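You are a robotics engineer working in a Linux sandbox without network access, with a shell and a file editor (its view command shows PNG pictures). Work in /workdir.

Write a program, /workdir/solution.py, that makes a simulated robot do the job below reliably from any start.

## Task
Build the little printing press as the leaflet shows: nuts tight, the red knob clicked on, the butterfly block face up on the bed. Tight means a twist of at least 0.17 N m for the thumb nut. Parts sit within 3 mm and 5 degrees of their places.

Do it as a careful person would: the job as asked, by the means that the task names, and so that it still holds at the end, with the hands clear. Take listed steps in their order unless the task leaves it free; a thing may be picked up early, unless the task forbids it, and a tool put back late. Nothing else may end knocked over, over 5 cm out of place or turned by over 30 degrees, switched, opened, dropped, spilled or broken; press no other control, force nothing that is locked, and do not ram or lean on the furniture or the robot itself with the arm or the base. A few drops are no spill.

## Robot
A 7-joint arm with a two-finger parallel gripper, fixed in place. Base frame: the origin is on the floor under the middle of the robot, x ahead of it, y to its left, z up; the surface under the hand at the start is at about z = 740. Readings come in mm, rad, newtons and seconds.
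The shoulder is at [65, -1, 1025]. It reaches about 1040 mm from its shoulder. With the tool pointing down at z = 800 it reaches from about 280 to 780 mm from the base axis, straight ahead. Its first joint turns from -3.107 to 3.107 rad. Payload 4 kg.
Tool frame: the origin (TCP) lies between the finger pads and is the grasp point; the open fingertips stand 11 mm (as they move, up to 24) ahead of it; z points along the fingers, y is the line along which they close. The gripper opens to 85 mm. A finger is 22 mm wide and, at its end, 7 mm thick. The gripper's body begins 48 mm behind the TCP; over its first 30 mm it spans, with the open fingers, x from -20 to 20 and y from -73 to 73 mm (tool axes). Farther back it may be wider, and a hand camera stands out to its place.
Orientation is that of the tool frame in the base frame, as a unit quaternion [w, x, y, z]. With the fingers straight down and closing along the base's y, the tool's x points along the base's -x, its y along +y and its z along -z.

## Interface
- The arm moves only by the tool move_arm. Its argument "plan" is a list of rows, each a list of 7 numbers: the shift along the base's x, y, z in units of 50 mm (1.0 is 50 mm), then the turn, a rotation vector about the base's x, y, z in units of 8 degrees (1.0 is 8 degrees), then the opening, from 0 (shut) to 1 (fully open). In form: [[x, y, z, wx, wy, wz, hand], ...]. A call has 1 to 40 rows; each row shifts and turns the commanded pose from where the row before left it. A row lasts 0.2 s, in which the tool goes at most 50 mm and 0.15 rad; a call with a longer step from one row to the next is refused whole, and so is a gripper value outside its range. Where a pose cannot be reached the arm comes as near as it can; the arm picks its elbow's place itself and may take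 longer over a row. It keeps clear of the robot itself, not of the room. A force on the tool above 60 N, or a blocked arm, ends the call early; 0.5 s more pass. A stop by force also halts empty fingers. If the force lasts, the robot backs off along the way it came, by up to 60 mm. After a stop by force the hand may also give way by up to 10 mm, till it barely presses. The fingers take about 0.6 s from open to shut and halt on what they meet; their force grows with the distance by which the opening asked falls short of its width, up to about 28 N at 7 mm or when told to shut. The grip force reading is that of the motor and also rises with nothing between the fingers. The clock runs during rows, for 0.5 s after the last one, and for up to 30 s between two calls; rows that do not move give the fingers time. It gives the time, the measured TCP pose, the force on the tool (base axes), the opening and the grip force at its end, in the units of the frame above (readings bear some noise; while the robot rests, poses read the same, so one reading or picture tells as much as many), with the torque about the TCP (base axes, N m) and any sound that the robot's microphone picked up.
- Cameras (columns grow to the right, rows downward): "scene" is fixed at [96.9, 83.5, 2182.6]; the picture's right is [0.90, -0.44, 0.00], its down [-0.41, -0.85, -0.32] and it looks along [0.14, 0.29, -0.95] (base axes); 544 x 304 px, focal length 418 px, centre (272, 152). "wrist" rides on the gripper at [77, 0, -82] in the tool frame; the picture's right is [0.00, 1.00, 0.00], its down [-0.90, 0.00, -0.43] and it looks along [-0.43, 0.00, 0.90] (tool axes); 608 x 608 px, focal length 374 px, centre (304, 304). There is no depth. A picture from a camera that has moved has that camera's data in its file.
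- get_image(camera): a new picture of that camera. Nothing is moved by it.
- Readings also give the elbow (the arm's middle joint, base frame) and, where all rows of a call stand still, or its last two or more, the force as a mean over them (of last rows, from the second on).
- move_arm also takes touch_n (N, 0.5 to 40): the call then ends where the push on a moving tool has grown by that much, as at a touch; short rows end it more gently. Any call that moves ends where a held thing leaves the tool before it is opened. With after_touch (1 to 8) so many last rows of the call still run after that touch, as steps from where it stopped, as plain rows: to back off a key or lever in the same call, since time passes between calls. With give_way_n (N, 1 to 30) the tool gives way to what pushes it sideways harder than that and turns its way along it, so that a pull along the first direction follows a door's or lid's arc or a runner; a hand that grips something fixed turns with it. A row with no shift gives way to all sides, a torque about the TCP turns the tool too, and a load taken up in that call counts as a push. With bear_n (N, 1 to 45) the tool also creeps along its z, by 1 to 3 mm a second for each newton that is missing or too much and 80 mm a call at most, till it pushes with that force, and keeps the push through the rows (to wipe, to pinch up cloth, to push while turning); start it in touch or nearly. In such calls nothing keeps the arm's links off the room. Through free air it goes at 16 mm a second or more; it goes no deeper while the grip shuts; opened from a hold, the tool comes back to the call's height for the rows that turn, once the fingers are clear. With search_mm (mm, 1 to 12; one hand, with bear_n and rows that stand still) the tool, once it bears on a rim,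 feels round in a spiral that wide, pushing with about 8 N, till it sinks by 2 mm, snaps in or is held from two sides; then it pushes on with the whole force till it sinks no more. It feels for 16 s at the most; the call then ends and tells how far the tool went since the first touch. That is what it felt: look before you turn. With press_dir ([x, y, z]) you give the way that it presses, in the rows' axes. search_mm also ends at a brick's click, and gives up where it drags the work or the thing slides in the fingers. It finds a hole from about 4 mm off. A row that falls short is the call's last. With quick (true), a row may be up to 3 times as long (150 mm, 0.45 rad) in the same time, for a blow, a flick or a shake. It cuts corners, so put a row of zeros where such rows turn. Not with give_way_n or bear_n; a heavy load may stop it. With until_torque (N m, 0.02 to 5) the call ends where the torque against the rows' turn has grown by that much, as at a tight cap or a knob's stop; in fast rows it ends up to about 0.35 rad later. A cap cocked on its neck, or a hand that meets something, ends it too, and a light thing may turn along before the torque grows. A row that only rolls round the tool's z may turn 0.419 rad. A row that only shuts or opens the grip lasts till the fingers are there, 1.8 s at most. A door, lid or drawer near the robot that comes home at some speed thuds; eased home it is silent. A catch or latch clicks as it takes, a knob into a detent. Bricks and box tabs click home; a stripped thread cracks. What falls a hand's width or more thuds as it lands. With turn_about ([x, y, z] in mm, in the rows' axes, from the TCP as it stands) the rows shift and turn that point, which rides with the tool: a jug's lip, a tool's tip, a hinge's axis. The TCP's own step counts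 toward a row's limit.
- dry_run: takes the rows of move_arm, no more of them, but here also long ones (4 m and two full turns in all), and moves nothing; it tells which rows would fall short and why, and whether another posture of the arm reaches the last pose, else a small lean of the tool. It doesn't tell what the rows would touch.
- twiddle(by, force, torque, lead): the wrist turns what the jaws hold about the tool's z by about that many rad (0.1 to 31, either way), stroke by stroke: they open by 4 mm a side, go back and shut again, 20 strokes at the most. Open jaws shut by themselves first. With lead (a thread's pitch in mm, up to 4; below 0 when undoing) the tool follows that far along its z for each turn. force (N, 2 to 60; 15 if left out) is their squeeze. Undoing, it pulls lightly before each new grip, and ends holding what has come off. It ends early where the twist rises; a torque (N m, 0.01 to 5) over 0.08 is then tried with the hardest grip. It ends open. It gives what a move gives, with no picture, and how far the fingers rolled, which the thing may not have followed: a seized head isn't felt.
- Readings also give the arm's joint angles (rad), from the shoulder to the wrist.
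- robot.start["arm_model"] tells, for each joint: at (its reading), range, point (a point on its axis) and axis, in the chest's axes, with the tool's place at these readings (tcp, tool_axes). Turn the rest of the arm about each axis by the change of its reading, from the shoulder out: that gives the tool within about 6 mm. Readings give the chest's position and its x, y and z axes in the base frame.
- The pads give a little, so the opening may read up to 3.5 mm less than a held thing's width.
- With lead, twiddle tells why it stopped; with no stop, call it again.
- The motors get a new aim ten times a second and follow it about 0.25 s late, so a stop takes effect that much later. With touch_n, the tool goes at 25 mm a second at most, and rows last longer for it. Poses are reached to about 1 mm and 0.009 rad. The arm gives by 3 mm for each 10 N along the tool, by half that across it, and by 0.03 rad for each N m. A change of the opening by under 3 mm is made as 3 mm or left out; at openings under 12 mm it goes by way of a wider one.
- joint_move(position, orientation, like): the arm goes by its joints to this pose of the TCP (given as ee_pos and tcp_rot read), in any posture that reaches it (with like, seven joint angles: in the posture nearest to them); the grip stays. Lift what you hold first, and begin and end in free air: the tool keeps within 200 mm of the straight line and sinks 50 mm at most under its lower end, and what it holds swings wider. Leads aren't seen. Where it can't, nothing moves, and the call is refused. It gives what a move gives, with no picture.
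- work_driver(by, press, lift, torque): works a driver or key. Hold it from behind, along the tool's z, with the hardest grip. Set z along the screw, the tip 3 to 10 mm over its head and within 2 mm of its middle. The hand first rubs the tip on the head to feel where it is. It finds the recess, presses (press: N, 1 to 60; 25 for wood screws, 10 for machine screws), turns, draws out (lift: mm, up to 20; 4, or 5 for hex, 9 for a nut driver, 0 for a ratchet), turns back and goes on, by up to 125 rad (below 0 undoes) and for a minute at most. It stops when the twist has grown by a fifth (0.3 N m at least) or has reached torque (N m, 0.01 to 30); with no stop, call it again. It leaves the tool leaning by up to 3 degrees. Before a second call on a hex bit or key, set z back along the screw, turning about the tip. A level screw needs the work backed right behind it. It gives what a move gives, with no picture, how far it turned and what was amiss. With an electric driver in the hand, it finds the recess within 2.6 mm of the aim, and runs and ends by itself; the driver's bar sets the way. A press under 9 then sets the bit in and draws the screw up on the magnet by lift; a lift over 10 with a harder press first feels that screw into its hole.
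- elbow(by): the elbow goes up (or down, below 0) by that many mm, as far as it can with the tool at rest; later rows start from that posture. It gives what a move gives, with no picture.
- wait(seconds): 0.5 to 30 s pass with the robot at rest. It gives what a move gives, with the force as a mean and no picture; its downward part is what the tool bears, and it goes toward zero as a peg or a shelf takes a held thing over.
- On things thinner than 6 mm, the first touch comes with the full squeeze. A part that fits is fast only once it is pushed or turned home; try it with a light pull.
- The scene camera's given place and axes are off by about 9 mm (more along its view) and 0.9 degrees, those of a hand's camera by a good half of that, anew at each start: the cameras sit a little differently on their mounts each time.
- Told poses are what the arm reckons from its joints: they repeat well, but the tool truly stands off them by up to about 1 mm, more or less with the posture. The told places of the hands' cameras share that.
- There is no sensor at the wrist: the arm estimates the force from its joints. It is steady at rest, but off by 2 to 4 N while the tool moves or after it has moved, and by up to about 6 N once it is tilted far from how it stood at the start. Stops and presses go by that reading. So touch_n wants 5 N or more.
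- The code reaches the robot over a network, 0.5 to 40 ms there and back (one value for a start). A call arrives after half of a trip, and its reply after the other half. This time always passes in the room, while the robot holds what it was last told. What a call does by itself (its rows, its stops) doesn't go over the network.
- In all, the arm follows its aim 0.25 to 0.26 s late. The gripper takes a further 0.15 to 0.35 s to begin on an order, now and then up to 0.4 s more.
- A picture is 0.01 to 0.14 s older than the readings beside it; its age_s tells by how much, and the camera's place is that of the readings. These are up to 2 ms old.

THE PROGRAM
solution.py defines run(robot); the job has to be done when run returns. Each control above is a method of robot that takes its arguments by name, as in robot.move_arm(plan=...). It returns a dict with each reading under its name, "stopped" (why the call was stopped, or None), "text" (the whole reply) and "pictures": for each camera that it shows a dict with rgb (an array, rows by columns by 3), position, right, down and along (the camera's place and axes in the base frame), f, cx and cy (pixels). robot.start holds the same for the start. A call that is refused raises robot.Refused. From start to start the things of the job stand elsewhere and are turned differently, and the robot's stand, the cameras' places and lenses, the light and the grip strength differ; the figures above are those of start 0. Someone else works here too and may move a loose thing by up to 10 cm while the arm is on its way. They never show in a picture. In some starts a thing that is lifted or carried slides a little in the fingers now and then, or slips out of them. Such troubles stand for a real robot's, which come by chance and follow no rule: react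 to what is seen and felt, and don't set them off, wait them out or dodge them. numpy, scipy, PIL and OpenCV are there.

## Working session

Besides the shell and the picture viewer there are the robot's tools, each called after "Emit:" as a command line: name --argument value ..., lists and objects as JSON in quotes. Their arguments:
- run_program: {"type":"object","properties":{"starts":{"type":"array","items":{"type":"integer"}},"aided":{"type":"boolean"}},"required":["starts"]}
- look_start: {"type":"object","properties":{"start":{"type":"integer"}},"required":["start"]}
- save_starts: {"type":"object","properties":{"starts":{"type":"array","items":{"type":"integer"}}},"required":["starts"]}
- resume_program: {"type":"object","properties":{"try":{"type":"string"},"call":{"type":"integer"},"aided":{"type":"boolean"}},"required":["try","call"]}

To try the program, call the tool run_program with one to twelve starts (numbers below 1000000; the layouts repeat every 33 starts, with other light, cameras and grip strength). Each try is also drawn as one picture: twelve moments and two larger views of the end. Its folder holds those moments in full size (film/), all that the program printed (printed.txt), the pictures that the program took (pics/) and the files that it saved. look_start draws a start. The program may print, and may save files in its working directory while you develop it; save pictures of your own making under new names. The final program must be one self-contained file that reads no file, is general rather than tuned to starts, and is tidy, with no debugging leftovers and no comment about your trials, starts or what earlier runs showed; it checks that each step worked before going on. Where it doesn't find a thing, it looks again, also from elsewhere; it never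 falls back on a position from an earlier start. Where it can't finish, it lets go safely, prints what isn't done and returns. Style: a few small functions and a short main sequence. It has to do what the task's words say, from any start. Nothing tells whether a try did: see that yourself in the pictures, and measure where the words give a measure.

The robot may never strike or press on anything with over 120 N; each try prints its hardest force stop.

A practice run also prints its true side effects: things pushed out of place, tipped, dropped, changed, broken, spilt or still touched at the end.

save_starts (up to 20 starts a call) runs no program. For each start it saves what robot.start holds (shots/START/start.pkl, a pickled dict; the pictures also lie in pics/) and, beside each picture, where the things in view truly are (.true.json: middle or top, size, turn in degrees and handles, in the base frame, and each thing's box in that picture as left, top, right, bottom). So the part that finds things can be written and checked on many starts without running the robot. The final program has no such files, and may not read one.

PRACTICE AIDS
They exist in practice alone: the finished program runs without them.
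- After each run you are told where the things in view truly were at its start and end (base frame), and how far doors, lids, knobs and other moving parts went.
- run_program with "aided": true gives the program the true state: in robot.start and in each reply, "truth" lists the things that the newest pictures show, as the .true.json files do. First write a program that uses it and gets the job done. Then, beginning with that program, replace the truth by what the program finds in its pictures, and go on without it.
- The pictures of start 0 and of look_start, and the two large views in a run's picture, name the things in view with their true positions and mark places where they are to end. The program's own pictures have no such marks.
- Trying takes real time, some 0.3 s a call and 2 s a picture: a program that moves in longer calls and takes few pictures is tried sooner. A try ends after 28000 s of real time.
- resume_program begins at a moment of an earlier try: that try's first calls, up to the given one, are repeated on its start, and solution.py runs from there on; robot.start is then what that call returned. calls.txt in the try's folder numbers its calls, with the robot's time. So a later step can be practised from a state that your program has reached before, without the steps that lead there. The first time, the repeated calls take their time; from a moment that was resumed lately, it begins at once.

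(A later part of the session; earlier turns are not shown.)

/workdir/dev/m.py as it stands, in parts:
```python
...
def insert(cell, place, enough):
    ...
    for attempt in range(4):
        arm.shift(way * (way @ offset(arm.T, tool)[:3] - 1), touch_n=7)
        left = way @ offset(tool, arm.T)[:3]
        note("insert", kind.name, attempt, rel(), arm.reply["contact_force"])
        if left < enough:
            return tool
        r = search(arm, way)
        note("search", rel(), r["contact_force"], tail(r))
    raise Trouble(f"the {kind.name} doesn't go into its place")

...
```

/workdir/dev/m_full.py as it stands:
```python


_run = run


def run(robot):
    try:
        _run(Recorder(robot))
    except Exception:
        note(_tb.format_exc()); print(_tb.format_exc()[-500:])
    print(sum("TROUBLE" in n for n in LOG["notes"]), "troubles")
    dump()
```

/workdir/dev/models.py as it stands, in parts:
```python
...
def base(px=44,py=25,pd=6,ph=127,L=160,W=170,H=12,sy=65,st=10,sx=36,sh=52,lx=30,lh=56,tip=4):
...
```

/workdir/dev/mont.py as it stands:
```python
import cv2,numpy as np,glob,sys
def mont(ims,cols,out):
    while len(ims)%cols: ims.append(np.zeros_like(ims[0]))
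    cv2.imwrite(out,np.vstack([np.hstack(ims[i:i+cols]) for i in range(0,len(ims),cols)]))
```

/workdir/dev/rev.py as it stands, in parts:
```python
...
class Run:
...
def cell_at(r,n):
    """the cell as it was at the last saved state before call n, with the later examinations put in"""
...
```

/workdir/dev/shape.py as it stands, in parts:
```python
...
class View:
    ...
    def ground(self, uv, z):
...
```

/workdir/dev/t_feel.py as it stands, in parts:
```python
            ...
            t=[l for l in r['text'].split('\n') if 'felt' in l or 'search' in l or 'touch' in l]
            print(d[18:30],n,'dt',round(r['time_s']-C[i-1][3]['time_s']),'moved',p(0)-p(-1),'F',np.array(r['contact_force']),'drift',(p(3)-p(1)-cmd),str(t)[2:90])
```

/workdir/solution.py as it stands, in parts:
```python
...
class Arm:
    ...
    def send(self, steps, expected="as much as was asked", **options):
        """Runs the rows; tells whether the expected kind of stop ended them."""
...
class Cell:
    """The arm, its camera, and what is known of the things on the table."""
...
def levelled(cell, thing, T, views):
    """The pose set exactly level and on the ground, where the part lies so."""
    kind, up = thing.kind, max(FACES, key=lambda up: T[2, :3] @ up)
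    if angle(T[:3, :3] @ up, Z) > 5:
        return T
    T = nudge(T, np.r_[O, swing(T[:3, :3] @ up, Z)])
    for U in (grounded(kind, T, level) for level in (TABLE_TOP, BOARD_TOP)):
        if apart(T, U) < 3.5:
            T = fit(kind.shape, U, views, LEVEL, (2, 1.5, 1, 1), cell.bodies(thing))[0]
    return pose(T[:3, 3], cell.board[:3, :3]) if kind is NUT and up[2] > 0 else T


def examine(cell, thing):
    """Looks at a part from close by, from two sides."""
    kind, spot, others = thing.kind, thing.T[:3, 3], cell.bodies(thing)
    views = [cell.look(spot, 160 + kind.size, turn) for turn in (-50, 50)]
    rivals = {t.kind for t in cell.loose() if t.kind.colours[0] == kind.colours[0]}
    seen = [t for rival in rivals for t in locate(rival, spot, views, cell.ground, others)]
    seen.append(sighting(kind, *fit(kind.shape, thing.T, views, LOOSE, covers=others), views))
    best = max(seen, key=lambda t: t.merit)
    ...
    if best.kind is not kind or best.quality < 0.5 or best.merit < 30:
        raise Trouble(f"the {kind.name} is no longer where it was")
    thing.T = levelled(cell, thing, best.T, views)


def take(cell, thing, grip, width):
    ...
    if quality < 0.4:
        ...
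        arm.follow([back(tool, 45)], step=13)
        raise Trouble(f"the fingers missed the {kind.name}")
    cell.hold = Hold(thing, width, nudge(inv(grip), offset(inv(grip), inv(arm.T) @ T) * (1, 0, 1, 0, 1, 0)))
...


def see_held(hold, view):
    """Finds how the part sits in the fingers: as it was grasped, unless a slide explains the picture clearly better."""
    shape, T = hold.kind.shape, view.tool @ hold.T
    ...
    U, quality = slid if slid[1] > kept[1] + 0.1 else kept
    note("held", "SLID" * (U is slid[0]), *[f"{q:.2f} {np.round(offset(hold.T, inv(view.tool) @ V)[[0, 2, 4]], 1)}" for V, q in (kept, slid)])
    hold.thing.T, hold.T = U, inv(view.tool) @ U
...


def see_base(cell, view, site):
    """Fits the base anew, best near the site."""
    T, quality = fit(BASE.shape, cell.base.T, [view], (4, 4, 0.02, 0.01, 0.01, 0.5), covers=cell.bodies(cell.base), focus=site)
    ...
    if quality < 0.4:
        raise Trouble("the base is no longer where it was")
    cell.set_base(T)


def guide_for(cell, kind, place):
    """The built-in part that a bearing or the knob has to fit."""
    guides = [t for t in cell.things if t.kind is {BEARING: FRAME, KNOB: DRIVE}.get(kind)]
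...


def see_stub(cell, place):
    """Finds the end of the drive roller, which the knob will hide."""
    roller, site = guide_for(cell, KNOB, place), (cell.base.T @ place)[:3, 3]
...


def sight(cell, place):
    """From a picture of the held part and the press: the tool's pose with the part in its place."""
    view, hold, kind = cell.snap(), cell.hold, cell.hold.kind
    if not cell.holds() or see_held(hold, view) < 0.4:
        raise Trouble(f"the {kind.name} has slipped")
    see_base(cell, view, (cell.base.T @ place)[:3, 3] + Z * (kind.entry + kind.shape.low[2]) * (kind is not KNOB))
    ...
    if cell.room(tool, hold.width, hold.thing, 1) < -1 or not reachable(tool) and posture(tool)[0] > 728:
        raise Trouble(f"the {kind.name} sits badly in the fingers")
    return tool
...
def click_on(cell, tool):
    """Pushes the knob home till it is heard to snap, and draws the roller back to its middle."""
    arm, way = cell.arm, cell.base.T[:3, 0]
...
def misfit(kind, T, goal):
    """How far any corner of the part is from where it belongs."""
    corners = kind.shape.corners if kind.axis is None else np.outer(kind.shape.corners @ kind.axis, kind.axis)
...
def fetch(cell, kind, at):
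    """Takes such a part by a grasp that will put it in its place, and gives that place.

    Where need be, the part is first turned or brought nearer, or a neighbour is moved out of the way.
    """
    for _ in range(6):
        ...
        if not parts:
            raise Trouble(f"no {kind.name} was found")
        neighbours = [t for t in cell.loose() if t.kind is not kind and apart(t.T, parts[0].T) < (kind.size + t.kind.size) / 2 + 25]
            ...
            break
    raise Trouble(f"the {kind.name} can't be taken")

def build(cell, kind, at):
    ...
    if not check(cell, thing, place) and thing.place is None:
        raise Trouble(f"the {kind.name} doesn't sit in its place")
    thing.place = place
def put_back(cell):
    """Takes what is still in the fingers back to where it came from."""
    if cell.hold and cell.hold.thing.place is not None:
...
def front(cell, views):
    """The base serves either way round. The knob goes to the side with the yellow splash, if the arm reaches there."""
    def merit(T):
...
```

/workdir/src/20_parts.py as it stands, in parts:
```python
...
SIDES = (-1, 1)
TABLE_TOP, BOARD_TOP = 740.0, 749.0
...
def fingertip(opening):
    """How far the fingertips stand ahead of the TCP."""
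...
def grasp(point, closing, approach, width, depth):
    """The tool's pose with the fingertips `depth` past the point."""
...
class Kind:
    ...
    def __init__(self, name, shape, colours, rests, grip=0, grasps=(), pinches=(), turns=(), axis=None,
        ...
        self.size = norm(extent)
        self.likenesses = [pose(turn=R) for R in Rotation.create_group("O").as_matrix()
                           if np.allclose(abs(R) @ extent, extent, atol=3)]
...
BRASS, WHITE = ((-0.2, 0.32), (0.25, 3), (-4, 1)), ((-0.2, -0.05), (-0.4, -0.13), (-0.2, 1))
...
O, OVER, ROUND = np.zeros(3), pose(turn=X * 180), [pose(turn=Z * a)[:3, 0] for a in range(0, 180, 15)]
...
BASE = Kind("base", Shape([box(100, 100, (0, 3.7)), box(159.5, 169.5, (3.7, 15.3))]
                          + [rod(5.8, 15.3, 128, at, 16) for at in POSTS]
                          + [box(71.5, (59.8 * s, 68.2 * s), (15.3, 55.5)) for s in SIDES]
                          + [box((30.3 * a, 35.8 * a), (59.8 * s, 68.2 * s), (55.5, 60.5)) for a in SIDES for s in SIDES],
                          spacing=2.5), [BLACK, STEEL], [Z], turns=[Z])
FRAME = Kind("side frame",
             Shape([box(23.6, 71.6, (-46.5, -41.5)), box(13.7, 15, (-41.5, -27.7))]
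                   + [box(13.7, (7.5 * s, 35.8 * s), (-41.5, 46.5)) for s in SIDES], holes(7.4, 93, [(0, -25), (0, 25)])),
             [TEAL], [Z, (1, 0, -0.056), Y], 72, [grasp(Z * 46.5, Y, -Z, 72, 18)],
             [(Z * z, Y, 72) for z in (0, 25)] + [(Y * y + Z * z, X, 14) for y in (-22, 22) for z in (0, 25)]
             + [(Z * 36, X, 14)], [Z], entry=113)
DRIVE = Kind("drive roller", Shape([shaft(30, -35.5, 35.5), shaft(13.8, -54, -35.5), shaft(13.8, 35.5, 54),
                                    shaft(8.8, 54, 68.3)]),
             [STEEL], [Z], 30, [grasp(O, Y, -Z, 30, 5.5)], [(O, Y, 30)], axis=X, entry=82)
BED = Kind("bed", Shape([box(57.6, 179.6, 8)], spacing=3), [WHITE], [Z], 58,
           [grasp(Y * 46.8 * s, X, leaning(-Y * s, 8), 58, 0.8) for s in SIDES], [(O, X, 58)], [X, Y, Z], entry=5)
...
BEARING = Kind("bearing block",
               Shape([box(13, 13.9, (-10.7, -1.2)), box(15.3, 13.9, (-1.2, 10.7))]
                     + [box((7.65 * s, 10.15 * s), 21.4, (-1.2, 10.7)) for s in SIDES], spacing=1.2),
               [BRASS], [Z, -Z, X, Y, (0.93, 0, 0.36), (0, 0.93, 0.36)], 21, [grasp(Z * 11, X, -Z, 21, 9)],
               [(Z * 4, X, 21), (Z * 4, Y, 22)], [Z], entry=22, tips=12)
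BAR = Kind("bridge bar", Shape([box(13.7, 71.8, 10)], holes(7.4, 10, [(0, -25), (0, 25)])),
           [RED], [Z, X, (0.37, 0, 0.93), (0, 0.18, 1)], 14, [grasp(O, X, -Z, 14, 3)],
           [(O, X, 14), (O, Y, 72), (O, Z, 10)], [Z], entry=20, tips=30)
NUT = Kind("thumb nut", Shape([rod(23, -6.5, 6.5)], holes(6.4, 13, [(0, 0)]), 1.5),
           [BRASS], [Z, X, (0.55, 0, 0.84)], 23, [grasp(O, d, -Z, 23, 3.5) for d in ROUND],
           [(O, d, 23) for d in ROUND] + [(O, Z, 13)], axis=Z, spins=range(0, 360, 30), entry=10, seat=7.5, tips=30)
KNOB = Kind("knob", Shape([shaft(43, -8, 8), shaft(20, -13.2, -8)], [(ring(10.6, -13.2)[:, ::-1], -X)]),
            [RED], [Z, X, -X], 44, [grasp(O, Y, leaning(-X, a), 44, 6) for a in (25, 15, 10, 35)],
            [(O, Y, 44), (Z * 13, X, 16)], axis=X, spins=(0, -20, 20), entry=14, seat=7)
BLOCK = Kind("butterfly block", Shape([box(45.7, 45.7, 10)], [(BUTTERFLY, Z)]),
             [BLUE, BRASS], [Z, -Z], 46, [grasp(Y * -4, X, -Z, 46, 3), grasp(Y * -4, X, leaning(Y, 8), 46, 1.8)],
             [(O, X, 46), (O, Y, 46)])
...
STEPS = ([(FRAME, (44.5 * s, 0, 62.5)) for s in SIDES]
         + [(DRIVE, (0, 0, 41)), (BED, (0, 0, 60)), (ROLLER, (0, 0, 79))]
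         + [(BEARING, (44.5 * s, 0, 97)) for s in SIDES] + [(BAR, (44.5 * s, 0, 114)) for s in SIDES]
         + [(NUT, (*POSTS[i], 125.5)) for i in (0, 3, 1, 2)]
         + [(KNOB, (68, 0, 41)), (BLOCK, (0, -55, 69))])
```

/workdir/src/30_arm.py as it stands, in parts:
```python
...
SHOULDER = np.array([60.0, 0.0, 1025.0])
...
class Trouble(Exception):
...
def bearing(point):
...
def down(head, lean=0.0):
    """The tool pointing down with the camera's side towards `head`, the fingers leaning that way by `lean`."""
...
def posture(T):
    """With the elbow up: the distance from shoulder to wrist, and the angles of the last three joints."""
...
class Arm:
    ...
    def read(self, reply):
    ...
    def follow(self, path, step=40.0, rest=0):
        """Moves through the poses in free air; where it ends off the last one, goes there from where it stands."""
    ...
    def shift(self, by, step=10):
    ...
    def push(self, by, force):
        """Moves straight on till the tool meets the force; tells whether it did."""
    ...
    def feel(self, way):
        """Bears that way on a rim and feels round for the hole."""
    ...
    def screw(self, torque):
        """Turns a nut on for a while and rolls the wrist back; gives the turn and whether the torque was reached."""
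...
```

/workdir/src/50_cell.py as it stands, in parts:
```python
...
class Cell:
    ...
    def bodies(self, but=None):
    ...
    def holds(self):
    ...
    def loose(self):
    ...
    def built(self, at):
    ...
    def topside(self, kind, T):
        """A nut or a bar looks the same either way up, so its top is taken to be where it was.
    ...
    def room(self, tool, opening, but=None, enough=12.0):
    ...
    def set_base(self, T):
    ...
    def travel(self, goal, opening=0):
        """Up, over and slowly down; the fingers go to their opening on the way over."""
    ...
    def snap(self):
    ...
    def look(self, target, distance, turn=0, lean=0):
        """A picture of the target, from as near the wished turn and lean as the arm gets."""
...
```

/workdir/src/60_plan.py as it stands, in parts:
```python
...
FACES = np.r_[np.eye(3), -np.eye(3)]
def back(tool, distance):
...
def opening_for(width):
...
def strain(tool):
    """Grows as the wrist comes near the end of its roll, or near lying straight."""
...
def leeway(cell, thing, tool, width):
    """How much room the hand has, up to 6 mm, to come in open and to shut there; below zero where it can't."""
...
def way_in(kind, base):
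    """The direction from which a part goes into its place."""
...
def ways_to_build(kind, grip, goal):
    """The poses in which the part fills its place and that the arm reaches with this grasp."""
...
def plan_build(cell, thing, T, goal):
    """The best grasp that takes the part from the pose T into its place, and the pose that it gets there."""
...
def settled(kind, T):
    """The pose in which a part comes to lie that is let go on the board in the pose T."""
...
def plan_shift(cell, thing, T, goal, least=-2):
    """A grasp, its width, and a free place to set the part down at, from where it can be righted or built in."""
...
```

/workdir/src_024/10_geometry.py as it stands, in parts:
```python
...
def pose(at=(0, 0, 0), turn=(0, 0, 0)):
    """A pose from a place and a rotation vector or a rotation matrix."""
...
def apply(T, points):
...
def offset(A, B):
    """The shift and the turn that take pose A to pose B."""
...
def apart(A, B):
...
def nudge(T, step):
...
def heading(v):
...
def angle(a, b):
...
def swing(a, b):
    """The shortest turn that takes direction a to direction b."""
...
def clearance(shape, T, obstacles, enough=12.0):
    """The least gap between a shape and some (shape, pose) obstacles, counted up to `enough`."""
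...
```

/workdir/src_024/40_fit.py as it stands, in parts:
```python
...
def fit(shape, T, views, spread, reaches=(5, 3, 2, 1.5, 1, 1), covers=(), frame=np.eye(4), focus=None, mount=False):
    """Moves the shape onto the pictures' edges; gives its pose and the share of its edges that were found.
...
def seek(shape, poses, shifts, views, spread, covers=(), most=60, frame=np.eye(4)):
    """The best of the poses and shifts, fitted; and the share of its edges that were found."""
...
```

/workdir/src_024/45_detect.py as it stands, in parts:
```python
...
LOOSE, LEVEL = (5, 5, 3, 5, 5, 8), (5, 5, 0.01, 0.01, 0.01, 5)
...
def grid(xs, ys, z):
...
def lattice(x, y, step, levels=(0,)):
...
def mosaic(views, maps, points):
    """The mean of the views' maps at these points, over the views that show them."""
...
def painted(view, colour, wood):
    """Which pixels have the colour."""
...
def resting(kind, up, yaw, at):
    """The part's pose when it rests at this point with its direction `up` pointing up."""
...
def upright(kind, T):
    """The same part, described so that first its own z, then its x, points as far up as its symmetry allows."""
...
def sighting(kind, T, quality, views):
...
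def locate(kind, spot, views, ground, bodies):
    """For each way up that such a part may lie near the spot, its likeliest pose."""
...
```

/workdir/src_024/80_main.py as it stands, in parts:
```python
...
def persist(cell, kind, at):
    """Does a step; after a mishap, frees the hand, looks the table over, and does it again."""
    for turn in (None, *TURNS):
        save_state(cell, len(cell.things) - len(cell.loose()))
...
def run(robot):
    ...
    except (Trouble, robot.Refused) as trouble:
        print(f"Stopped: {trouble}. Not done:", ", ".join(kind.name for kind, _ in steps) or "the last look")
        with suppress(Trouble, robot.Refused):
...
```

```bash
cd /workdir && cat > src/70_skills.py <<'E'
# ---------------------------------------------------------------- taking and placing

THREAD, TORQUES = 5.8, (0.3, 0.3, 0.3, 0.3, 0.25, 0.21)


class Hold:
    """A part in the fingers: its width there, its pose T in the tool's frame, and the two poses at the taking."""

    def __init__(self, thing, width, T):
        self.thing, self.kind, self.width, self.T = thing, thing.kind, width, T
        self.source, self.tool = thing.T, thing.T @ inv(T)


def levelled(cell, thing, T, views):
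    """The pose set exactly level and on the ground, where the part lies so."""
    kind, up = thing.kind, max(FACES, key=lambda up: T[2, :3] @ up)
    if angle(T[:3, :3] @ up, Z) > 5:
        return T
    T = nudge(T, np.r_[O, swing(T[:3, :3] @ up, Z)])
    for U in (grounded(kind, T, level) for level in (TABLE_TOP, BOARD_TOP)):
        if apart(T, U) < 3.5:
            T = fit(kind.shape, U, views, LEVEL, (2, 1.5, 1, 1), cell.bodies(thing))[0]
    return pose(T[:3, 3], cell.board[:3, :3]) if kind is NUT and up[2] > 0 else T


def examine(cell, thing):
    """Looks at a part from close by, from two sides: at the knob from both its faces, to see which has the hub."""
    kind, spot, others = thing.kind, thing.T[:3, 3], cell.bodies(thing)
    sides = [(heading(thing.T[:3, 0] * s) - bearing(spot), -10) if kind is KNOB else (50 * s, 0) for s in SIDES]
    views = [cell.look(spot, 160 + kind.size, *side) for side in sides]
    rivals = {t.kind for t in cell.loose() if t.kind.colours[0] == kind.colours[0]}
    seen = [t for rival in rivals for t in locate(rival, spot, views, cell.ground, others)]
    seen.append(sighting(kind, *fit(kind.shape, thing.T, views, LOOSE, covers=others), views))
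    best = max(seen, key=lambda t: t.merit)
    note("examine", kind.name, best.kind.name, round(best.quality, 2), round(best.merit), np.round(offset(thing.T, best.T)[:3], 1), round(angle(best.T[:3, 2], Z)))
    if best.kind is not kind or best.quality < 0.5 or best.merit < 30:
        raise Trouble(f"the {kind.name} is no longer where it was")
    seen = [sighting(kind, *fit(kind.shape, best.T @ turn, views, LOOSE, covers=others), views) for turn in kind.likenesses]
    note("likenesses", sorted({(round(t.merit), round(angle(t.T[:3, 2], best.T[:3, 2]) / 90), round(angle(t.T[:3, 0], best.T[:3, 0]) / 90)) for t in seen})[::-1][:6])
    thing.T = levelled(cell, thing, cell.topside(kind, max(seen, key=lambda t: t.merit).T), views)


def seize(cell, thing, grip, width):
    """Grasps the part, after a last look at it."""
    arm, kind = cell.arm, thing.kind
    cell.travel(back(thing.T @ grip, 45), opening_for(width))
    spread = (3, 3, 0.02, 0.02, 0.02, 0.02 if kind is NUT else 3)
    T, quality = fit(kind.shape, thing.T, [cell.snap()], spread, covers=cell.bodies(thing))
    note("last look", round(quality, 2), np.round(offset(thing.T, T), 1))
    if quality < 0.4:
        raise Trouble(f"the {kind.name} is no longer where it was")
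    thing.T, tool = T, T @ grip
    arm.follow([back(tool, 42)], step=13)
    blocked = arm.push(42 * tool[:3, 2], 8) and apart(arm.T, tool) > 2
    if blocked or not -4.5 < arm.grip(0) - width < 2.5:
        note("opening", arm.reply["opening"], blocked, np.round(offset(tool, arm.T), 1))
        arm.grip(opening_for(width))
        arm.follow([back(tool, 45)], step=13)
        raise Trouble(f"the fingers missed the {kind.name}")
    cell.hold = Hold(thing, width, nudge(inv(grip), offset(inv(grip), inv(arm.T) @ T) * (1, 0, 1, 0, 1, 0)))


def take(cell, thing, grip, width):
    seize(cell, thing, grip, width)
    if cell.arm.push(Z * 25, 16):
        release(cell)
        raise Trouble(f"the {thing.kind.name} is stuck")


def release(cell):
    arm, hold = cell.arm, cell.hold
    hold.thing.T, cell.hold = arm.T @ hold.T, None
    arm.grip(hold.width + 6)
    arm.follow([back(arm.aim, 45)], step=13, rest=1)


def see_held(hold, view):
    """Finds how the part sits in the fingers: as it was grasped, unless a slide explains the picture clearly better."""
    shape, T = hold.kind.shape, view.tool @ hold.T
    kept = fit(shape, T, [view], (2, 0.3, 0.02, 0.2, 0.02, 0.2), (4, 3, 2, 1.5, 1, 1), frame=view.tool)
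    pivot = view.tool @ pose(Z * (fingertip(hold.width) - 6))
    poses = [pivot @ pose(turn=Y * a) @ inv(pivot) @ T for a in range(-24, 25, 2)]
    moves = lattice(9, 0, 1, np.arange(-3, 15)) @ view.tool[:3, :3].T
    slid = seek(shape, poses, moves, [view], (3, 0.3, 3, 0.2, 3, 0.2), frame=view.tool)
    U, quality = slid if slid[1] > kept[1] + 0.1 else kept
    note("held", "SLID" * (U is slid[0]), *[f"{q:.2f} {np.round(offset(hold.T, inv(view.tool) @ V)[[0, 2, 4]], 1)}" for V, q in (kept, slid)])
    hold.thing.T, hold.T = U, inv(view.tool) @ U
    return quality


def usable(cell, tool):
    """Whether the hand can get there with what it holds."""
    span, _, flex, _ = posture(tool)
    return span < 728 and flex < 115 and cell.room(tool, cell.hold.width, cell.hold.thing, 1) > -1


def set_down(cell, T, tool):
    """Leaves the held part in the pose T; where it has slid too far for that, with the tool in its planned pose."""
    arm, hold = cell.arm, cell.hold
    cell.travel(pose(Z * 40) @ tool)
    see_held(hold, cell.snap())
    arm.follow([pose(Z * 30) @ (T @ inv(hold.T) if usable(cell, T @ inv(hold.T)) else tool)], step=13)
    arm.push(Z * -30.5, 6)
    release(cell)


def put_back(cell):
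    """Takes what is still in the fingers back to where it came from."""
    if cell.hold and cell.hold.thing.place is not None:
        release(cell)
    if cell.hold and cell.holds():
        set_down(cell, cell.hold.source, cell.hold.tool)
    cell.hold = None


def fetch(cell, kind, at):
    """Takes such a part by a grasp that will put it in its place, and gives that place.

    Where need be, the part is first turned or brought nearer, or a neighbour is moved out of the way.
    """
    for _ in range(7):
        goal = cell.base.T @ pose(at)
        parts = sorted((t for t in cell.loose() if t.kind is kind), key=lambda t: apart(t.T, goal))
        if not parts:
            raise Trouble(f"no {kind.name} was found")
        neighbours = [t for t in cell.loose() if t.kind is not kind and apart(t.T, parts[0].T) < (kind.size + t.kind.size) / 2 + 25]
        for thing in parts + sorted(neighbours, key=lambda t: apart(t.T, parts[0].T)):
            examine(cell, thing)
            plan = thing.kind is kind and plan_build(cell, thing, thing.T, goal)
            if plan:
                take(cell, thing, plan[0], kind.grip)
                return inv(cell.base.T) @ plan[1]
            plan = plan_shift(cell, thing, thing.T, goal if thing.kind is kind else cell.base.T @ pose(dict(STEPS)[thing.kind]))
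            if plan:
                grip, width, T = plan
                note("shift", thing.kind.name, width, round(angle(T[:3, 2], Z)), round(angle((thing.T @ grip)[:3, 2], -Z)), round(angle((T @ grip)[:3, 2], -Z)))
                take(cell, thing, grip, width)
                set_down(cell, T, T @ grip)
                thing.T = settled(thing.kind, thing.T)
                break
        else:
            break
    raise Trouble(f"the {kind.name} can't be taken")


# ---------------------------------------------------------------- building the press


def see_base(cell, views, site=None):
    """Fits the base anew, best near the site."""
    T, quality = fit(BASE.shape, cell.base.T, views, (4, 4, 0.02, 0.01, 0.01, 0.5), covers=cell.bodies(cell.base), focus=site)
    note("base", round(quality, 2), np.round(offset(cell.base.T, T)[[0, 1, 5]], 1))
    if quality < 0.4:
        raise Trouble("the base is no longer where it was")
    cell.set_base(T)


def guide_for(cell, kind, place):
    """The built-in part that a bearing or the knob has to fit."""
    guides = [t for t in cell.things if t.kind is {BEARING: FRAME, KNOB: DRIVE}.get(kind)]
    return min(guides, key=lambda t: apart(t.place, place), default=None)


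def see_stub(cell, place):
    """Finds the end of the drive roller, which the knob will hide."""
    roller, site = guide_for(cell, KNOB, place), (cell.base.T @ place)[:3, 3]
    views = [cell.look(site, 190, heading(cell.base.T[:3, 0]) - bearing(site) + turn) for turn in (-35, 35)]
    see_base(cell, views)
    roller.T, quality = fit(DRIVE.shape, cell.base.T @ roller.place, views, (1, 1, 1, 0.01, 0.01, 0.01), covers=cell.bodies(roller), focus=site)
    note("stub", round(quality, 2), np.round(offset(roller.place, inv(cell.base.T) @ roller.T), 1))


def sight(cell, place):
    """From a picture of the held part and the press: the tool's pose with the part in its place."""
    view, hold, kind = cell.snap(), cell.hold, cell.hold.kind
    if not cell.holds() or see_held(hold, view) < 0.4:
        raise Trouble(f"the {kind.name} has slipped")
    see_base(cell, [view], (cell.base.T @ place)[:3, 3] + Z * (kind.entry + kind.shape.low[2]) * (kind is not KNOB))
    goal, guide = cell.base.T @ place, guide_for(cell, kind, place)
    if guide:
        nominal = cell.base.T @ guide.place
        if kind is BEARING:
            guide.T, _ = fit(FRAME.shape, nominal, [view], (1, 1, 0.02, 0.02, 0.02, 1), covers=cell.bodies(guide), focus=goal[:3, 3])
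        goal = guide.T @ inv(nominal) @ goal
    if not usable(cell, goal @ inv(hold.T)):
        raise Trouble(f"the {kind.name} sits badly in the fingers")
    return goal @ inv(hold.T)


def work_in(arm, kind, tool, way):
    """Pushes the held part in; where it catches, presses a little, or feels for the hole. Gives the way that is left."""
    def left():
        return way @ offset(tool, arm.T)[:3]
    for attempt in range(5):
        arm.push(way * -(left() + 1), 7)
        note("insert", kind.name, attempt, round(left(), 1), np.round(offset(tool, arm.T), 1), arm.reply["contact_force"], arm.heard)
        caught = left()
        if caught < kind.seat:
            break
        arm.push(way * -3.5, 10)
        note("press", round(caught - left(), 1))
        if left() > caught - 2:
            arm.feel(-way)
    return left()


def click_on(arm, tool, way):
    """Pushes the knob home till it is heard to snap, and draws the roller back to its middle."""
    for force in (12, 18, 25):
        if not arm.heard:
            arm.push(way * -(2 + force / 3), force)
            note("push", force, round(way @ offset(tool, arm.T)[:3], 1), arm.reply["contact_force"], arm.heard)
    arm.follow([tool], step=2)
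    note("pull", round(way @ offset(tool, arm.T)[:3], 1), arm.reply["contact_force"], arm.heard)
    return "snap" in arm.heard and "pop" not in arm.heard


def insert(cell, place):
    """Brings the held part into its place. A nut that sinks past the thread is upside down and comes out again."""
    arm, hold, kind = cell.arm, cell.hold, cell.hold.kind
    way = way_in(kind, cell.base.T)
    cell.travel(pose(way * (kind.entry + 20)) @ cell.base.T @ place @ inv(hold.T))
    tool = sight(cell, place)
    arm.follow([pose(way * (kind.entry + 5)) @ tool], step=5, rest=1)
    arm.heard = ""
    with suppress(Trouble):
        left = work_in(arm, kind, tool, way)
        if kind is NUT and left < THREAD / 2:
            hold.T, hold.source = hold.T @ OVER, hold.source @ OVER
        elif left < kind.seat and (kind is not KNOB or click_on(arm, tool, way)):
            hold.thing.place = place
            return
    note("out", arm.reply["stopped"])
    arm.follow([pose(way * (kind.entry + 10)) @ tool], step=8)
    raise Trouble(f"the {kind.name} doesn't go into its place")


def tighten(cell, nut):
    """Runs a nut down its thread, with a fresh low grip for each run of strokes, till the twist holds."""
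    arm, left = cell.arm, THREAD
    at = (cell.base.T @ nut.place)[:3, 3] + Z * (fingertip(NUT.grip) - 4)
    cell.travel(pose(at + Z * 45) @ down(bearing(at)), NUT.grip + 8)
    for torque in TORQUES:
        tool = pose(at + Z * np.clip(left, 0, 2.6)) @ down(heading(arm.aim[:3, 0]))
        arm.follow([tool], step=8, rest=1)
        turn, firm = arm.screw(torque)
        left -= turn / (2 * np.pi)
        note("twiddle", turn, firm, arm.reply["ee_pos"], arm.heard)
        if firm or not turn:
            break
    arm.follow([back(arm.aim, 45)], step=13)
    if not firm:
        nut.place = nut.place if turn else None
        raise Trouble("a thumb nut doesn't come tight")


def centre(cell, bed):
    """Slides the bed along its supports till it is seen to lie in the middle."""
    ends = [grasp(Y * 86 * s, X * side, -Z, BED.grip, 2) for s in SIDES for side in SIDES]
    for _ in range(3):
        views = [cell.look(bed.T[:3, 3], 260, turn) for turn in (-50, 50)]
        see_base(cell, views)
        goal = cell.base.T @ bed.place
        bed.T, quality = seek(BED.shape, [goal], lattice(0, 9, 1) @ goal[:3, :3].T, views, LEVEL, cell.bodies(bed))
        miss = goal[:3, 1] * (goal[:3, 1] @ offset(bed.T, goal)[:3])
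        grips = [grip for grip in ends if leeway(cell, bed, bed.T @ grip, BED.grip) > 0]
        note("centre", np.round(offset(bed.place, inv(cell.base.T) @ bed.T), 1), round(quality, 2), len(grips))
        if norm(miss) < 1.2 or quality < 0.5 or not grips:
            return
        seize(cell, bed, min(grips, key=lambda grip: strain(bed.T @ grip)), BED.grip)
        cell.arm.shift(miss)
        release(cell)


def misfit(kind, T, goal):
    """How far any corner of the part is from where it belongs."""
    corners = kind.shape.corners if kind.axis is None else np.outer(kind.shape.corners @ kind.axis, kind.axis)
    return norm(apply(T, corners) - apply(goal, corners), axis=1).max()


def seated(cell, thing):
    """Whether the part is seen to sit in its place, from one side or another."""
    kind = thing.kind
    for turn in (0, 60, -60):
        views = [cell.look(thing.T[:3, 3], 230, turn)]
        see_base(cell, views, thing.T[:3, 3])
        goal = cell.base.T @ thing.place
        thing.T, quality = fit(kind.shape, goal, views, (2, 2, 0.7, 1.5, 1.5, 2), covers=cell.bodies(thing))
        note("SEATED", kind.name, np.round(offset(thing.place, inv(cell.base.T) @ thing.T), 1), round(quality, 2), round(misfit(kind, thing.T, goal), 1))
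        if quality > 0.4 and misfit(kind, thing.T, goal) < 3.5:
            return True
    return False


def build(cell, kind, at):
    """One step of the leaflet, or what is left of it."""
    if not cell.built(at):
        if kind is KNOB:
            see_stub(cell, pose(at))
        insert(cell, fetch(cell, kind, at))
        release(cell)
    thing = cell.built(at)
    if kind is NUT:
        tighten(cell, thing)
    if kind is BED:
        centre(cell, thing)
    if not seated(cell, thing) and kind is not NUT:
        thing.place = None
        raise Trouble(f"the {kind.name} doesn't sit in its place")


def front(cell, views):
    """The base serves either way round. The knob goes to the side with the yellow splash, if the arm reaches there."""
    def merit(T):
        splash = apply(T, grid(np.arange(45, 60), np.arange(-82, -70), 15.7))
        knobs = [T @ pose(dict(STEPS)[KNOB] + X * margin) for margin in (-6, 6)]
        return (all(any(ways_to_build(KNOB, grip, knob) for grip in KNOB.grasps) for knob in knobs)
                + mosaic(views, [painted(view, BRASS, cell.wood) for view in views], splash)[0].mean())
    return max((cell.base.T @ turn for turn in BASE.turns), key=merit)
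E
sed -i 's/for turn in (None, \*TURNS):/for turn in (None, *TURNS, *TURNS):/' src/80_main.py
cat > dev/t_mc.py <<'E'
"""planner Monte Carlo: real scenes, one part thrown at random"""
exec(open('/workdir/dev/rev.py').read())
import time
def note(*a): pass
rng=np.random.default_rng(int(sys.argv[1])); N=int(sys.argv[2])
runs=[Run(n.split('/')[-1]) for n in sorted(glob.glob('/workdir/runs/024*'))+[f'/workdir/runs/023_start{s}' for s in (170,171,172,178)]]
def solve(cell,th,at):
    goal=cell.base.T@pose(at); out=[]
    for i in range(6):
        if plan_build(cell,th,th.T,goal): return out,True
        q=plan_shift(cell,th,th.T,goal)
        if not q: return out,False
        out.append(f"w{q[1]}:{angle((th.T@q[0])[:3,2],-Z):.0f}/{angle((q[2]@q[0])[:3,2],-Z):.0f}>{angle(q[2][:3,2],Z):.0f}"); th.T=settled(th.kind,q[2])
    return out,False
if __name__=='__main__':
  for i in range(N):
    r=runs[rng.integers(len(runs))]; s=r.log['states'][rng.integers(len(r.log['states']))]
    if s['step']>=15: continue
    cell=cell_at(r,s['n']+1); kind,at=STEPS[s['step']]
    ths=[t for t in cell.loose() if t.kind is kind]
    if not ths: continue
    th=ths[0]; ups={FRAME:[Z,X,Y],NUT:[Z,-Z,X],BAR:[Z,X],BEARING:[Z,-Z,X,Y],KNOB:[Z,X,-X],BLOCK:[Z,-Z]}.get(kind,[Z]); up=ups[rng.integers(len(ups))]
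    while True:
        p=np.r_[rng.uniform(-420,420),rng.uniform(-185,190),0]; w=apply(cell.board,p); w[2]=749 if abs(p[0])<390 and abs(p[1])<165 else 740
        th.T=upright(kind,resting(kind,up,rng.uniform(0,360),w))
        if clearance(kind.shape,pose(Z*.3)@th.T,cell.ground[1:2],1)>0 and clearance(kind.shape,th.T,cell.bodies(th)+cell.ground[2:]+cell.leaflet,9)>8 and norm((w-SHOULDER)[:2])<860: break
    t0=time.time(); rr=norm((w-SHOULDER)[:2]); out,ok=solve(cell,th,at)
    if not ok or len(out)>1: print('ok  ' if ok else 'FAIL',r.dir[-3:],kind.name,up,p[:2].round(),round(rr),out,f'{time.time()-t0:.0f}s',flush=True)
E
export OMP_NUM_THREADS=1; (timeout 500 python dev/t_mc.py 1 70 > /tmp/a.txt 2>&1 &  timeout 500 python dev/t_mc.py 2 70 > /tmp/b.txt 2>&1; wait); cat /tmp/a.txt /tmp/b.txt
```

```text
ok   178 bearing block [-0. -0. -1.] [-184.   -3.] 510 ['w21:35/55>90', 'w21:30/48>12'] 3s
FAIL 219 side frame [1. 0. 0.] [286.   6.] 604 [] 3s
ok   225 butterfly block [-0. -0. -1.] [-296.  122.] 618 ['w46:35/55>90', 'w46:30/60>0'] 3s
ok   171 butterfly block [-0. -0. -1.] [-294.   -4.] 666 ['w46:35/55>90', 'w46:30/60>0'] 3s
ok   171 bearing block [1. 0. 0.] [275. 147.] 680 ['w22:0/0>90', 'w22:25/53>12'] 2s
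ok   221 bearing block [-0. -0. -1.] [-156.  -68.] 523 ['w21:30/60>90', 'w21:30/48>12'] 2s
ok   206 butterfly block [-0. -0. -1.] [245. 100.] 541 ['w46:35/55>90', 'w46:30/60>0'] 3s
ok   227 side frame [0. 1. 0.] [-225.  130.] 698 ['w14:0/0>90', 'w14:30/60>0'] 9s
ok   219 knob [-1. -0. -0.] [-160.  -37.] 502 ['w44:0/0>90', 'w44:35/55>0'] 1s
ok   221 bearing block [-0. -0. -1.] [ -68. -154.] 401 ['w21:35/55>90', 'w21:30/48>12'] 4s
ok   172 side frame [1. 0. 0.] [-343.   52.] 641 ['w72:0/0>90', 'w72:35/55>0'] 3s
ok   171 bearing block [1. 0. 0.] [ 64. 177.] 698 ['w22:0/0>90', 'w22:25/53>12'] 2s
ok   178 thumb nut [-0. -0. -1.] [-210.  -35.] 494 ['w23:35/55>90', 'w23:30/30>30'] 10s
ok   221 thumb nut [-0. -0. -1.] [326. 155.] 648 ['w23:35/55>90', 'w23:30/30>30'] 14s
ok   223 thumb nut [-0. -0. -1.] [348.  52.] 521 ['w23:35/55>90', 'w23:30/30>30'] 10s
ok   170 thumb nut [-0. -0. -1.] [-350.   59.] 752 ['w23:35/55>90', 'w23:30/30>30'] 6s
ok   213 thumb nut [-0. -0. -1.] [269. 165.] 688 ['w23:35/55>90', 'w23:30/30>30'] 13s
ok   219 knob [-1. -0. -0.] [364. -18.] 628 ['w44:0/0>90', 'w44:35/55>0'] 1s
ok   171 thumb nut [-0. -0. -1.] [-186.   59.] 658 ['w23:35/55>90', 'w23:30/30>30'] 8s
ok   213 knob [-1. -0. -0.] [-297.  138.] 812 ['w44:20/20>90', 'w44:35/55>0'] 1s
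ok   178 side frame [0. 1. 0.] [-152.  113.] 605 ['w14:0/0>90', 'w14:35/55>0'] 17s
ok   227 bearing block [-0. -0. -1.] [256. 124.] 605 ['w22:35/55>90', 'w22:25/53>12'] 2s
ok   225 thumb nut [-0. -0. -1.] [-383.  146.] 664 ['w23:35/55>90', 'w23:30/30>30'] 14s
ok   223 side frame [0. 1. 0.] [-162.  124.] 582 ['w14:0/0>90', 'w14:30/60>0'] 12s
ok   223 side frame [0. 1. 0.] [-328.  -24.] 563 ['w14:0/0>90', 'w14:30/60>0'] 9s
ok   178 bearing block [-0. -0. -1.] [-331.  -12.] 583 ['w21:35/55>90', 'w21:30/48>12'] 2s
ok   216 thumb nut [-0. -0. -1.] [292.  62.] 616 ['w23:35/55>90', 'w23:25/35>30'] 9s
ok   227 bearing block [0. 1. 0.] [-111.  149.] 664 ['w21:0/0>90', 'w21:30/48>12'] 1s
ok   172 thumb nut [-0. -0. -1.] [-104.  186.] 668 ['w23:0/0>180', 'w23:35/55>90', 'w23:30/30>30'] 18s
ok   227 bearing block [-0. -0. -1.] [-191.   -7.] 564 ['w22:35/55>90', 'w22:25/53>12'] 2s
ok   178 bearing block [-0. -0. -1.] [356.  58.] 607 ['w21:35/55>90', 'w21:30/48>12'] 2s
ok   219 thumb nut [-0. -0. -1.] [-386. -179.] 501 ['w23:35/55>90', 'w23:30/30>30'] 9s
ok   210 butterfly block [-0. -0. -1.] [357.  41.] 601 ['w46:35/55>90', 'w46:30/60>0'] 3s
ok   221 thumb nut [-0. -0. -1.] [-285.   71.] 712 ['w23:35/55>90', 'w23:30/30>30'] 7s
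ok   210 bearing block [-0. -0. -1.] [298.  62.] 590 ['w21:30/60>90', 'w21:30/48>12'] 2s
ok   172 thumb nut [-0. -0. -1.] [-105.  -88.] 404 ['w23:35/55>90', 'w23:30/30>30'] 9s
FAIL 221 bed [0. 0. 1.] [198.  37.] 512 [] 8s
ok   227 bearing block [-0. -0. -1.] [-123.  -72.] 472 ['w21:35/55>90', 'w21:30/48>12'] 2s
ok   227 butterfly block [-0. -0. -1.] [-144.  115.] 646 ['w46:35/55>90', 'w46:30/60>0'] 2s
ok   223 side frame [1. 0. 0.] [263.  15.] 450 ['w72:0/0>90', 'w72:35/55>0'] 4s
```

```bash
cd /workdir && export OMP_NUM_THREADS=1 && cat > dev/m_probe.py <<'E'


# practice only: rights nuts the wrong way on purpose, and measures the first nut's breakaway torque
_topside, _tighten, _probed = Cell.topside, tighten, []


def topside(self, kind, T):
    U = _topside(self, kind, T)
    known = any(t.kind is kind and apart(t.T, T) < 20 for t in self.things)
    return U @ OVER if kind is NUT and not known and abs(T[2, 2]) < 0.3 else U


def tighten(cell, nut):
    _tighten(cell, nut)
    if not _probed:
        _probed.append(1)
        arm = cell.arm
        arm.follow([arm.aim @ pose(Z * 45)], step=8, rest=1)
        arm.grip(0)
        cell.snap()
        m = [arm.reply["moment"][2]]
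        for i in range(12):
            arm.send([np.r_[O, Z * 0.7], np.zeros(6)])
            m.append(arm.reply["moment"][2])
        cell.snap()
        note("PROBE", m)
        arm.aim = arm.T
        arm.grip(31)
        arm.follow([back(arm.aim, 45)], step=13)
        _tighten(cell, nut)


Cell.topside = topside
E
cat dev/m_full.py >> dev/m_probe.py; ./build.sh dev/m_probe.py && python -m pyflakes solution.py 2>&1 | head; cat > dev/t9.py <<'E'
exec(open('/workdir/dev/rev.py').read())
import time
for name in ('024_start206','024_start223','024_start227'):
  r=Run(name)
  for x in r.log['notes']:
    if 'examine knob' in x or ('examine bear' in x and '227' in name):
      n=int(x.split()[0]); cell=cell_at(r,n); ns=[m for m in r.ns if m<=n][-2:]
      V=[r.view(m,skew=cell.skew) for m in ns]; cell.look=lambda *a:V.pop(0); t0=time.time(); old=cell.last.T
      examine(cell,cell.last); print(name,n,round(angle(old[:3,0],cell.last.T[:3,0])),round(angle(old[:3,2],cell.last.T[:3,2])),round(time.time()-t0,1))
E
python dev/t9.py
```

```text
python3.13: No module named pyflakes
   note examine knob knob 0.66 87 [-0. -0.  0.] 1
   note likenesses [(133, 0, 2), (132, 0, 2), (88, 0, 0), (87, 0, 0), (86, 0, 0)]
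024_start206 418 179 1 0.5
   note examine knob knob 0.8 152 [-0.  0. -0.] 1
   note likenesses [(153, 0, 0), (152, 0, 0), (151, 0, 0), (100, 0, 2), (99, 0, 2)]
024_start206 482 1 1 0.5
   note examine knob knob 0.63 83 [-0. -0. -0.] 1
   note likenesses [(128, 0, 2), (127, 0, 2), (83, 0, 0), (82, 0, 0), (81, 0, 0)]
024_start223 519 180 0 0.5
   note examine knob knob 0.76 128 [-0.  0. -0.] 0
   note likenesses [(142, 0, 0), (128, 0, 0), (127, 0, 0), (86, 0, 2)]
024_start223 582 0 0 0.5
   note examine bearing block bearing block 0.73 113 [0.1 0.  0.5] 0
   note likenesses [(114, 0, 0), (112, 0, 0), (41, 2, 0), (26, 1, 0), (25, 1, 2), (25, 1, 0)]
024_start227 211 0 0 1.3
   note examine bearing block bearing block 0.71 129 [0.2 0.2 1. ] 89
   note likenesses [(129, 0, 0), (52, 0, 1), (51, 0, 1), (23, 1, 1), (22, 1, 1), (17, 1, 1)]
024_start227 236 0 0 1.3
   note examine bearing block bearing block 0.7 118 [-0.2 -3.5  2.3] 64
   note likenesses [(118, 0, 0), (22, 2, 0), (18, 0, 1), (17, 0, 1), (14, 1, 1), (12, 1, 1)]
024_start227 260 35 34 1.2
   note examine bearing block bearing block 0.71 133 [0.  0.1 0.1] 67
   note likenesses [(133, 0, 0), (26, 0, 1), (18, 1, 1), (17, 1, 1), (16, 1, 1), (15, 1, 1)]
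024_start227 292 3 3 1.2
   note examine bearing block bearing block 0.73 115 [0.1 0.1 1.3] 1
   note likenesses [(115, 0, 0), (44, 2, 0), (34, 2, 1), (26, 1, 2), (24, 1, 0), (17, 1, 1)]
024_start227 316 180 0 1.2
   note examine knob knob 0.68 114 [-0.1 -0.  -0.1] 0
   note likenesses [(116, 0, 0), (115, 0, 0), (112, 0, 0), (55, 0, 2)]
024_start227 568 0 0 0.5
```

```bash
cd /workdir && export OMP_NUM_THREADS=1 && sed -n 55,70p runs/024_start227/notes.txt | cut -c1-140; cat > dev/names.py <<'E'
"""undefined globals and unused top-level names"""
import sys,dis,types,builtins,re
src=open(sys.argv[1]).read(); code=compile(src,'s','exec'); ns={}; exec(code,ns)
def walk(c):
    yield c
    for k in c.co_consts:
        if isinstance(k,types.CodeType): yield from walk(k)
for c in walk(code):
    for i in dis.get_instructions(c):
        if i.opname=='LOAD_GLOBAL' and i.argval not in ns and not hasattr(builtins,i.argval): print('undefined',i.argval,c.co_name)
for n in set(re.findall(r'^\s*(?:def|class) (\w+)',src,re.M))|{k for k in ns if not k.startswith('_')}:
    if len(re.findall(r'\b'+n+r'\b',src))<2 and n not in('run','__init__'): print('unused',n)
E
python dev/names.py solution.py
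```

```text
236 t447 examine bearing block bearing block 0.71 129 [ 0.   0.1 -0.4] 89
236 t447 shift bearing block 22 90 15 15
240 t455 last look 0.78 [-0.1 -0.2 -0.   0.  -0.  -1.2]
248 t467 held SLID 0.67 [-0.3  0.   0. ] 0.79 [-2.2  2.5  2.5]
260 t484 examine bearing block bearing block 0.7 118 [-0.5 -2.5  1.3] 64
260 t484 shift bearing block 22 12 0 52
264 t491 last look 0.03 [ 1.9 -0.7  0.  -0.   0.  -0.1]
264 t491 TROUBLE bearing block the bearing block is no longer where it was
285 t516 found 15
292 t537 examine bearing block bearing block 0.71 132 [0.1 0.4 1.3] 67
292 t537 shift bearing block 22 12 0 55
296 t543 last look 0.69 [ 0.  0. -0.  0.  0.  0.]
304 t557 held  0.79 [-1.2  0.   0. ] 0.81 [-1.6  0.5  0.2]
316 t574 examine bearing block bearing block 0.73 115 [-1.8 -0.4  1.3] 1
320 t580 last look 0.77 [-0.1 -0.3 -0.  -0.  -0.  -0.7]
328 t590 held  0.73 [-1.1  0.  -0. ] 0.74 [-1.5  0.4 -0.3]
unused __getattr__
unused LAST
unused load_state
unused STATE
```

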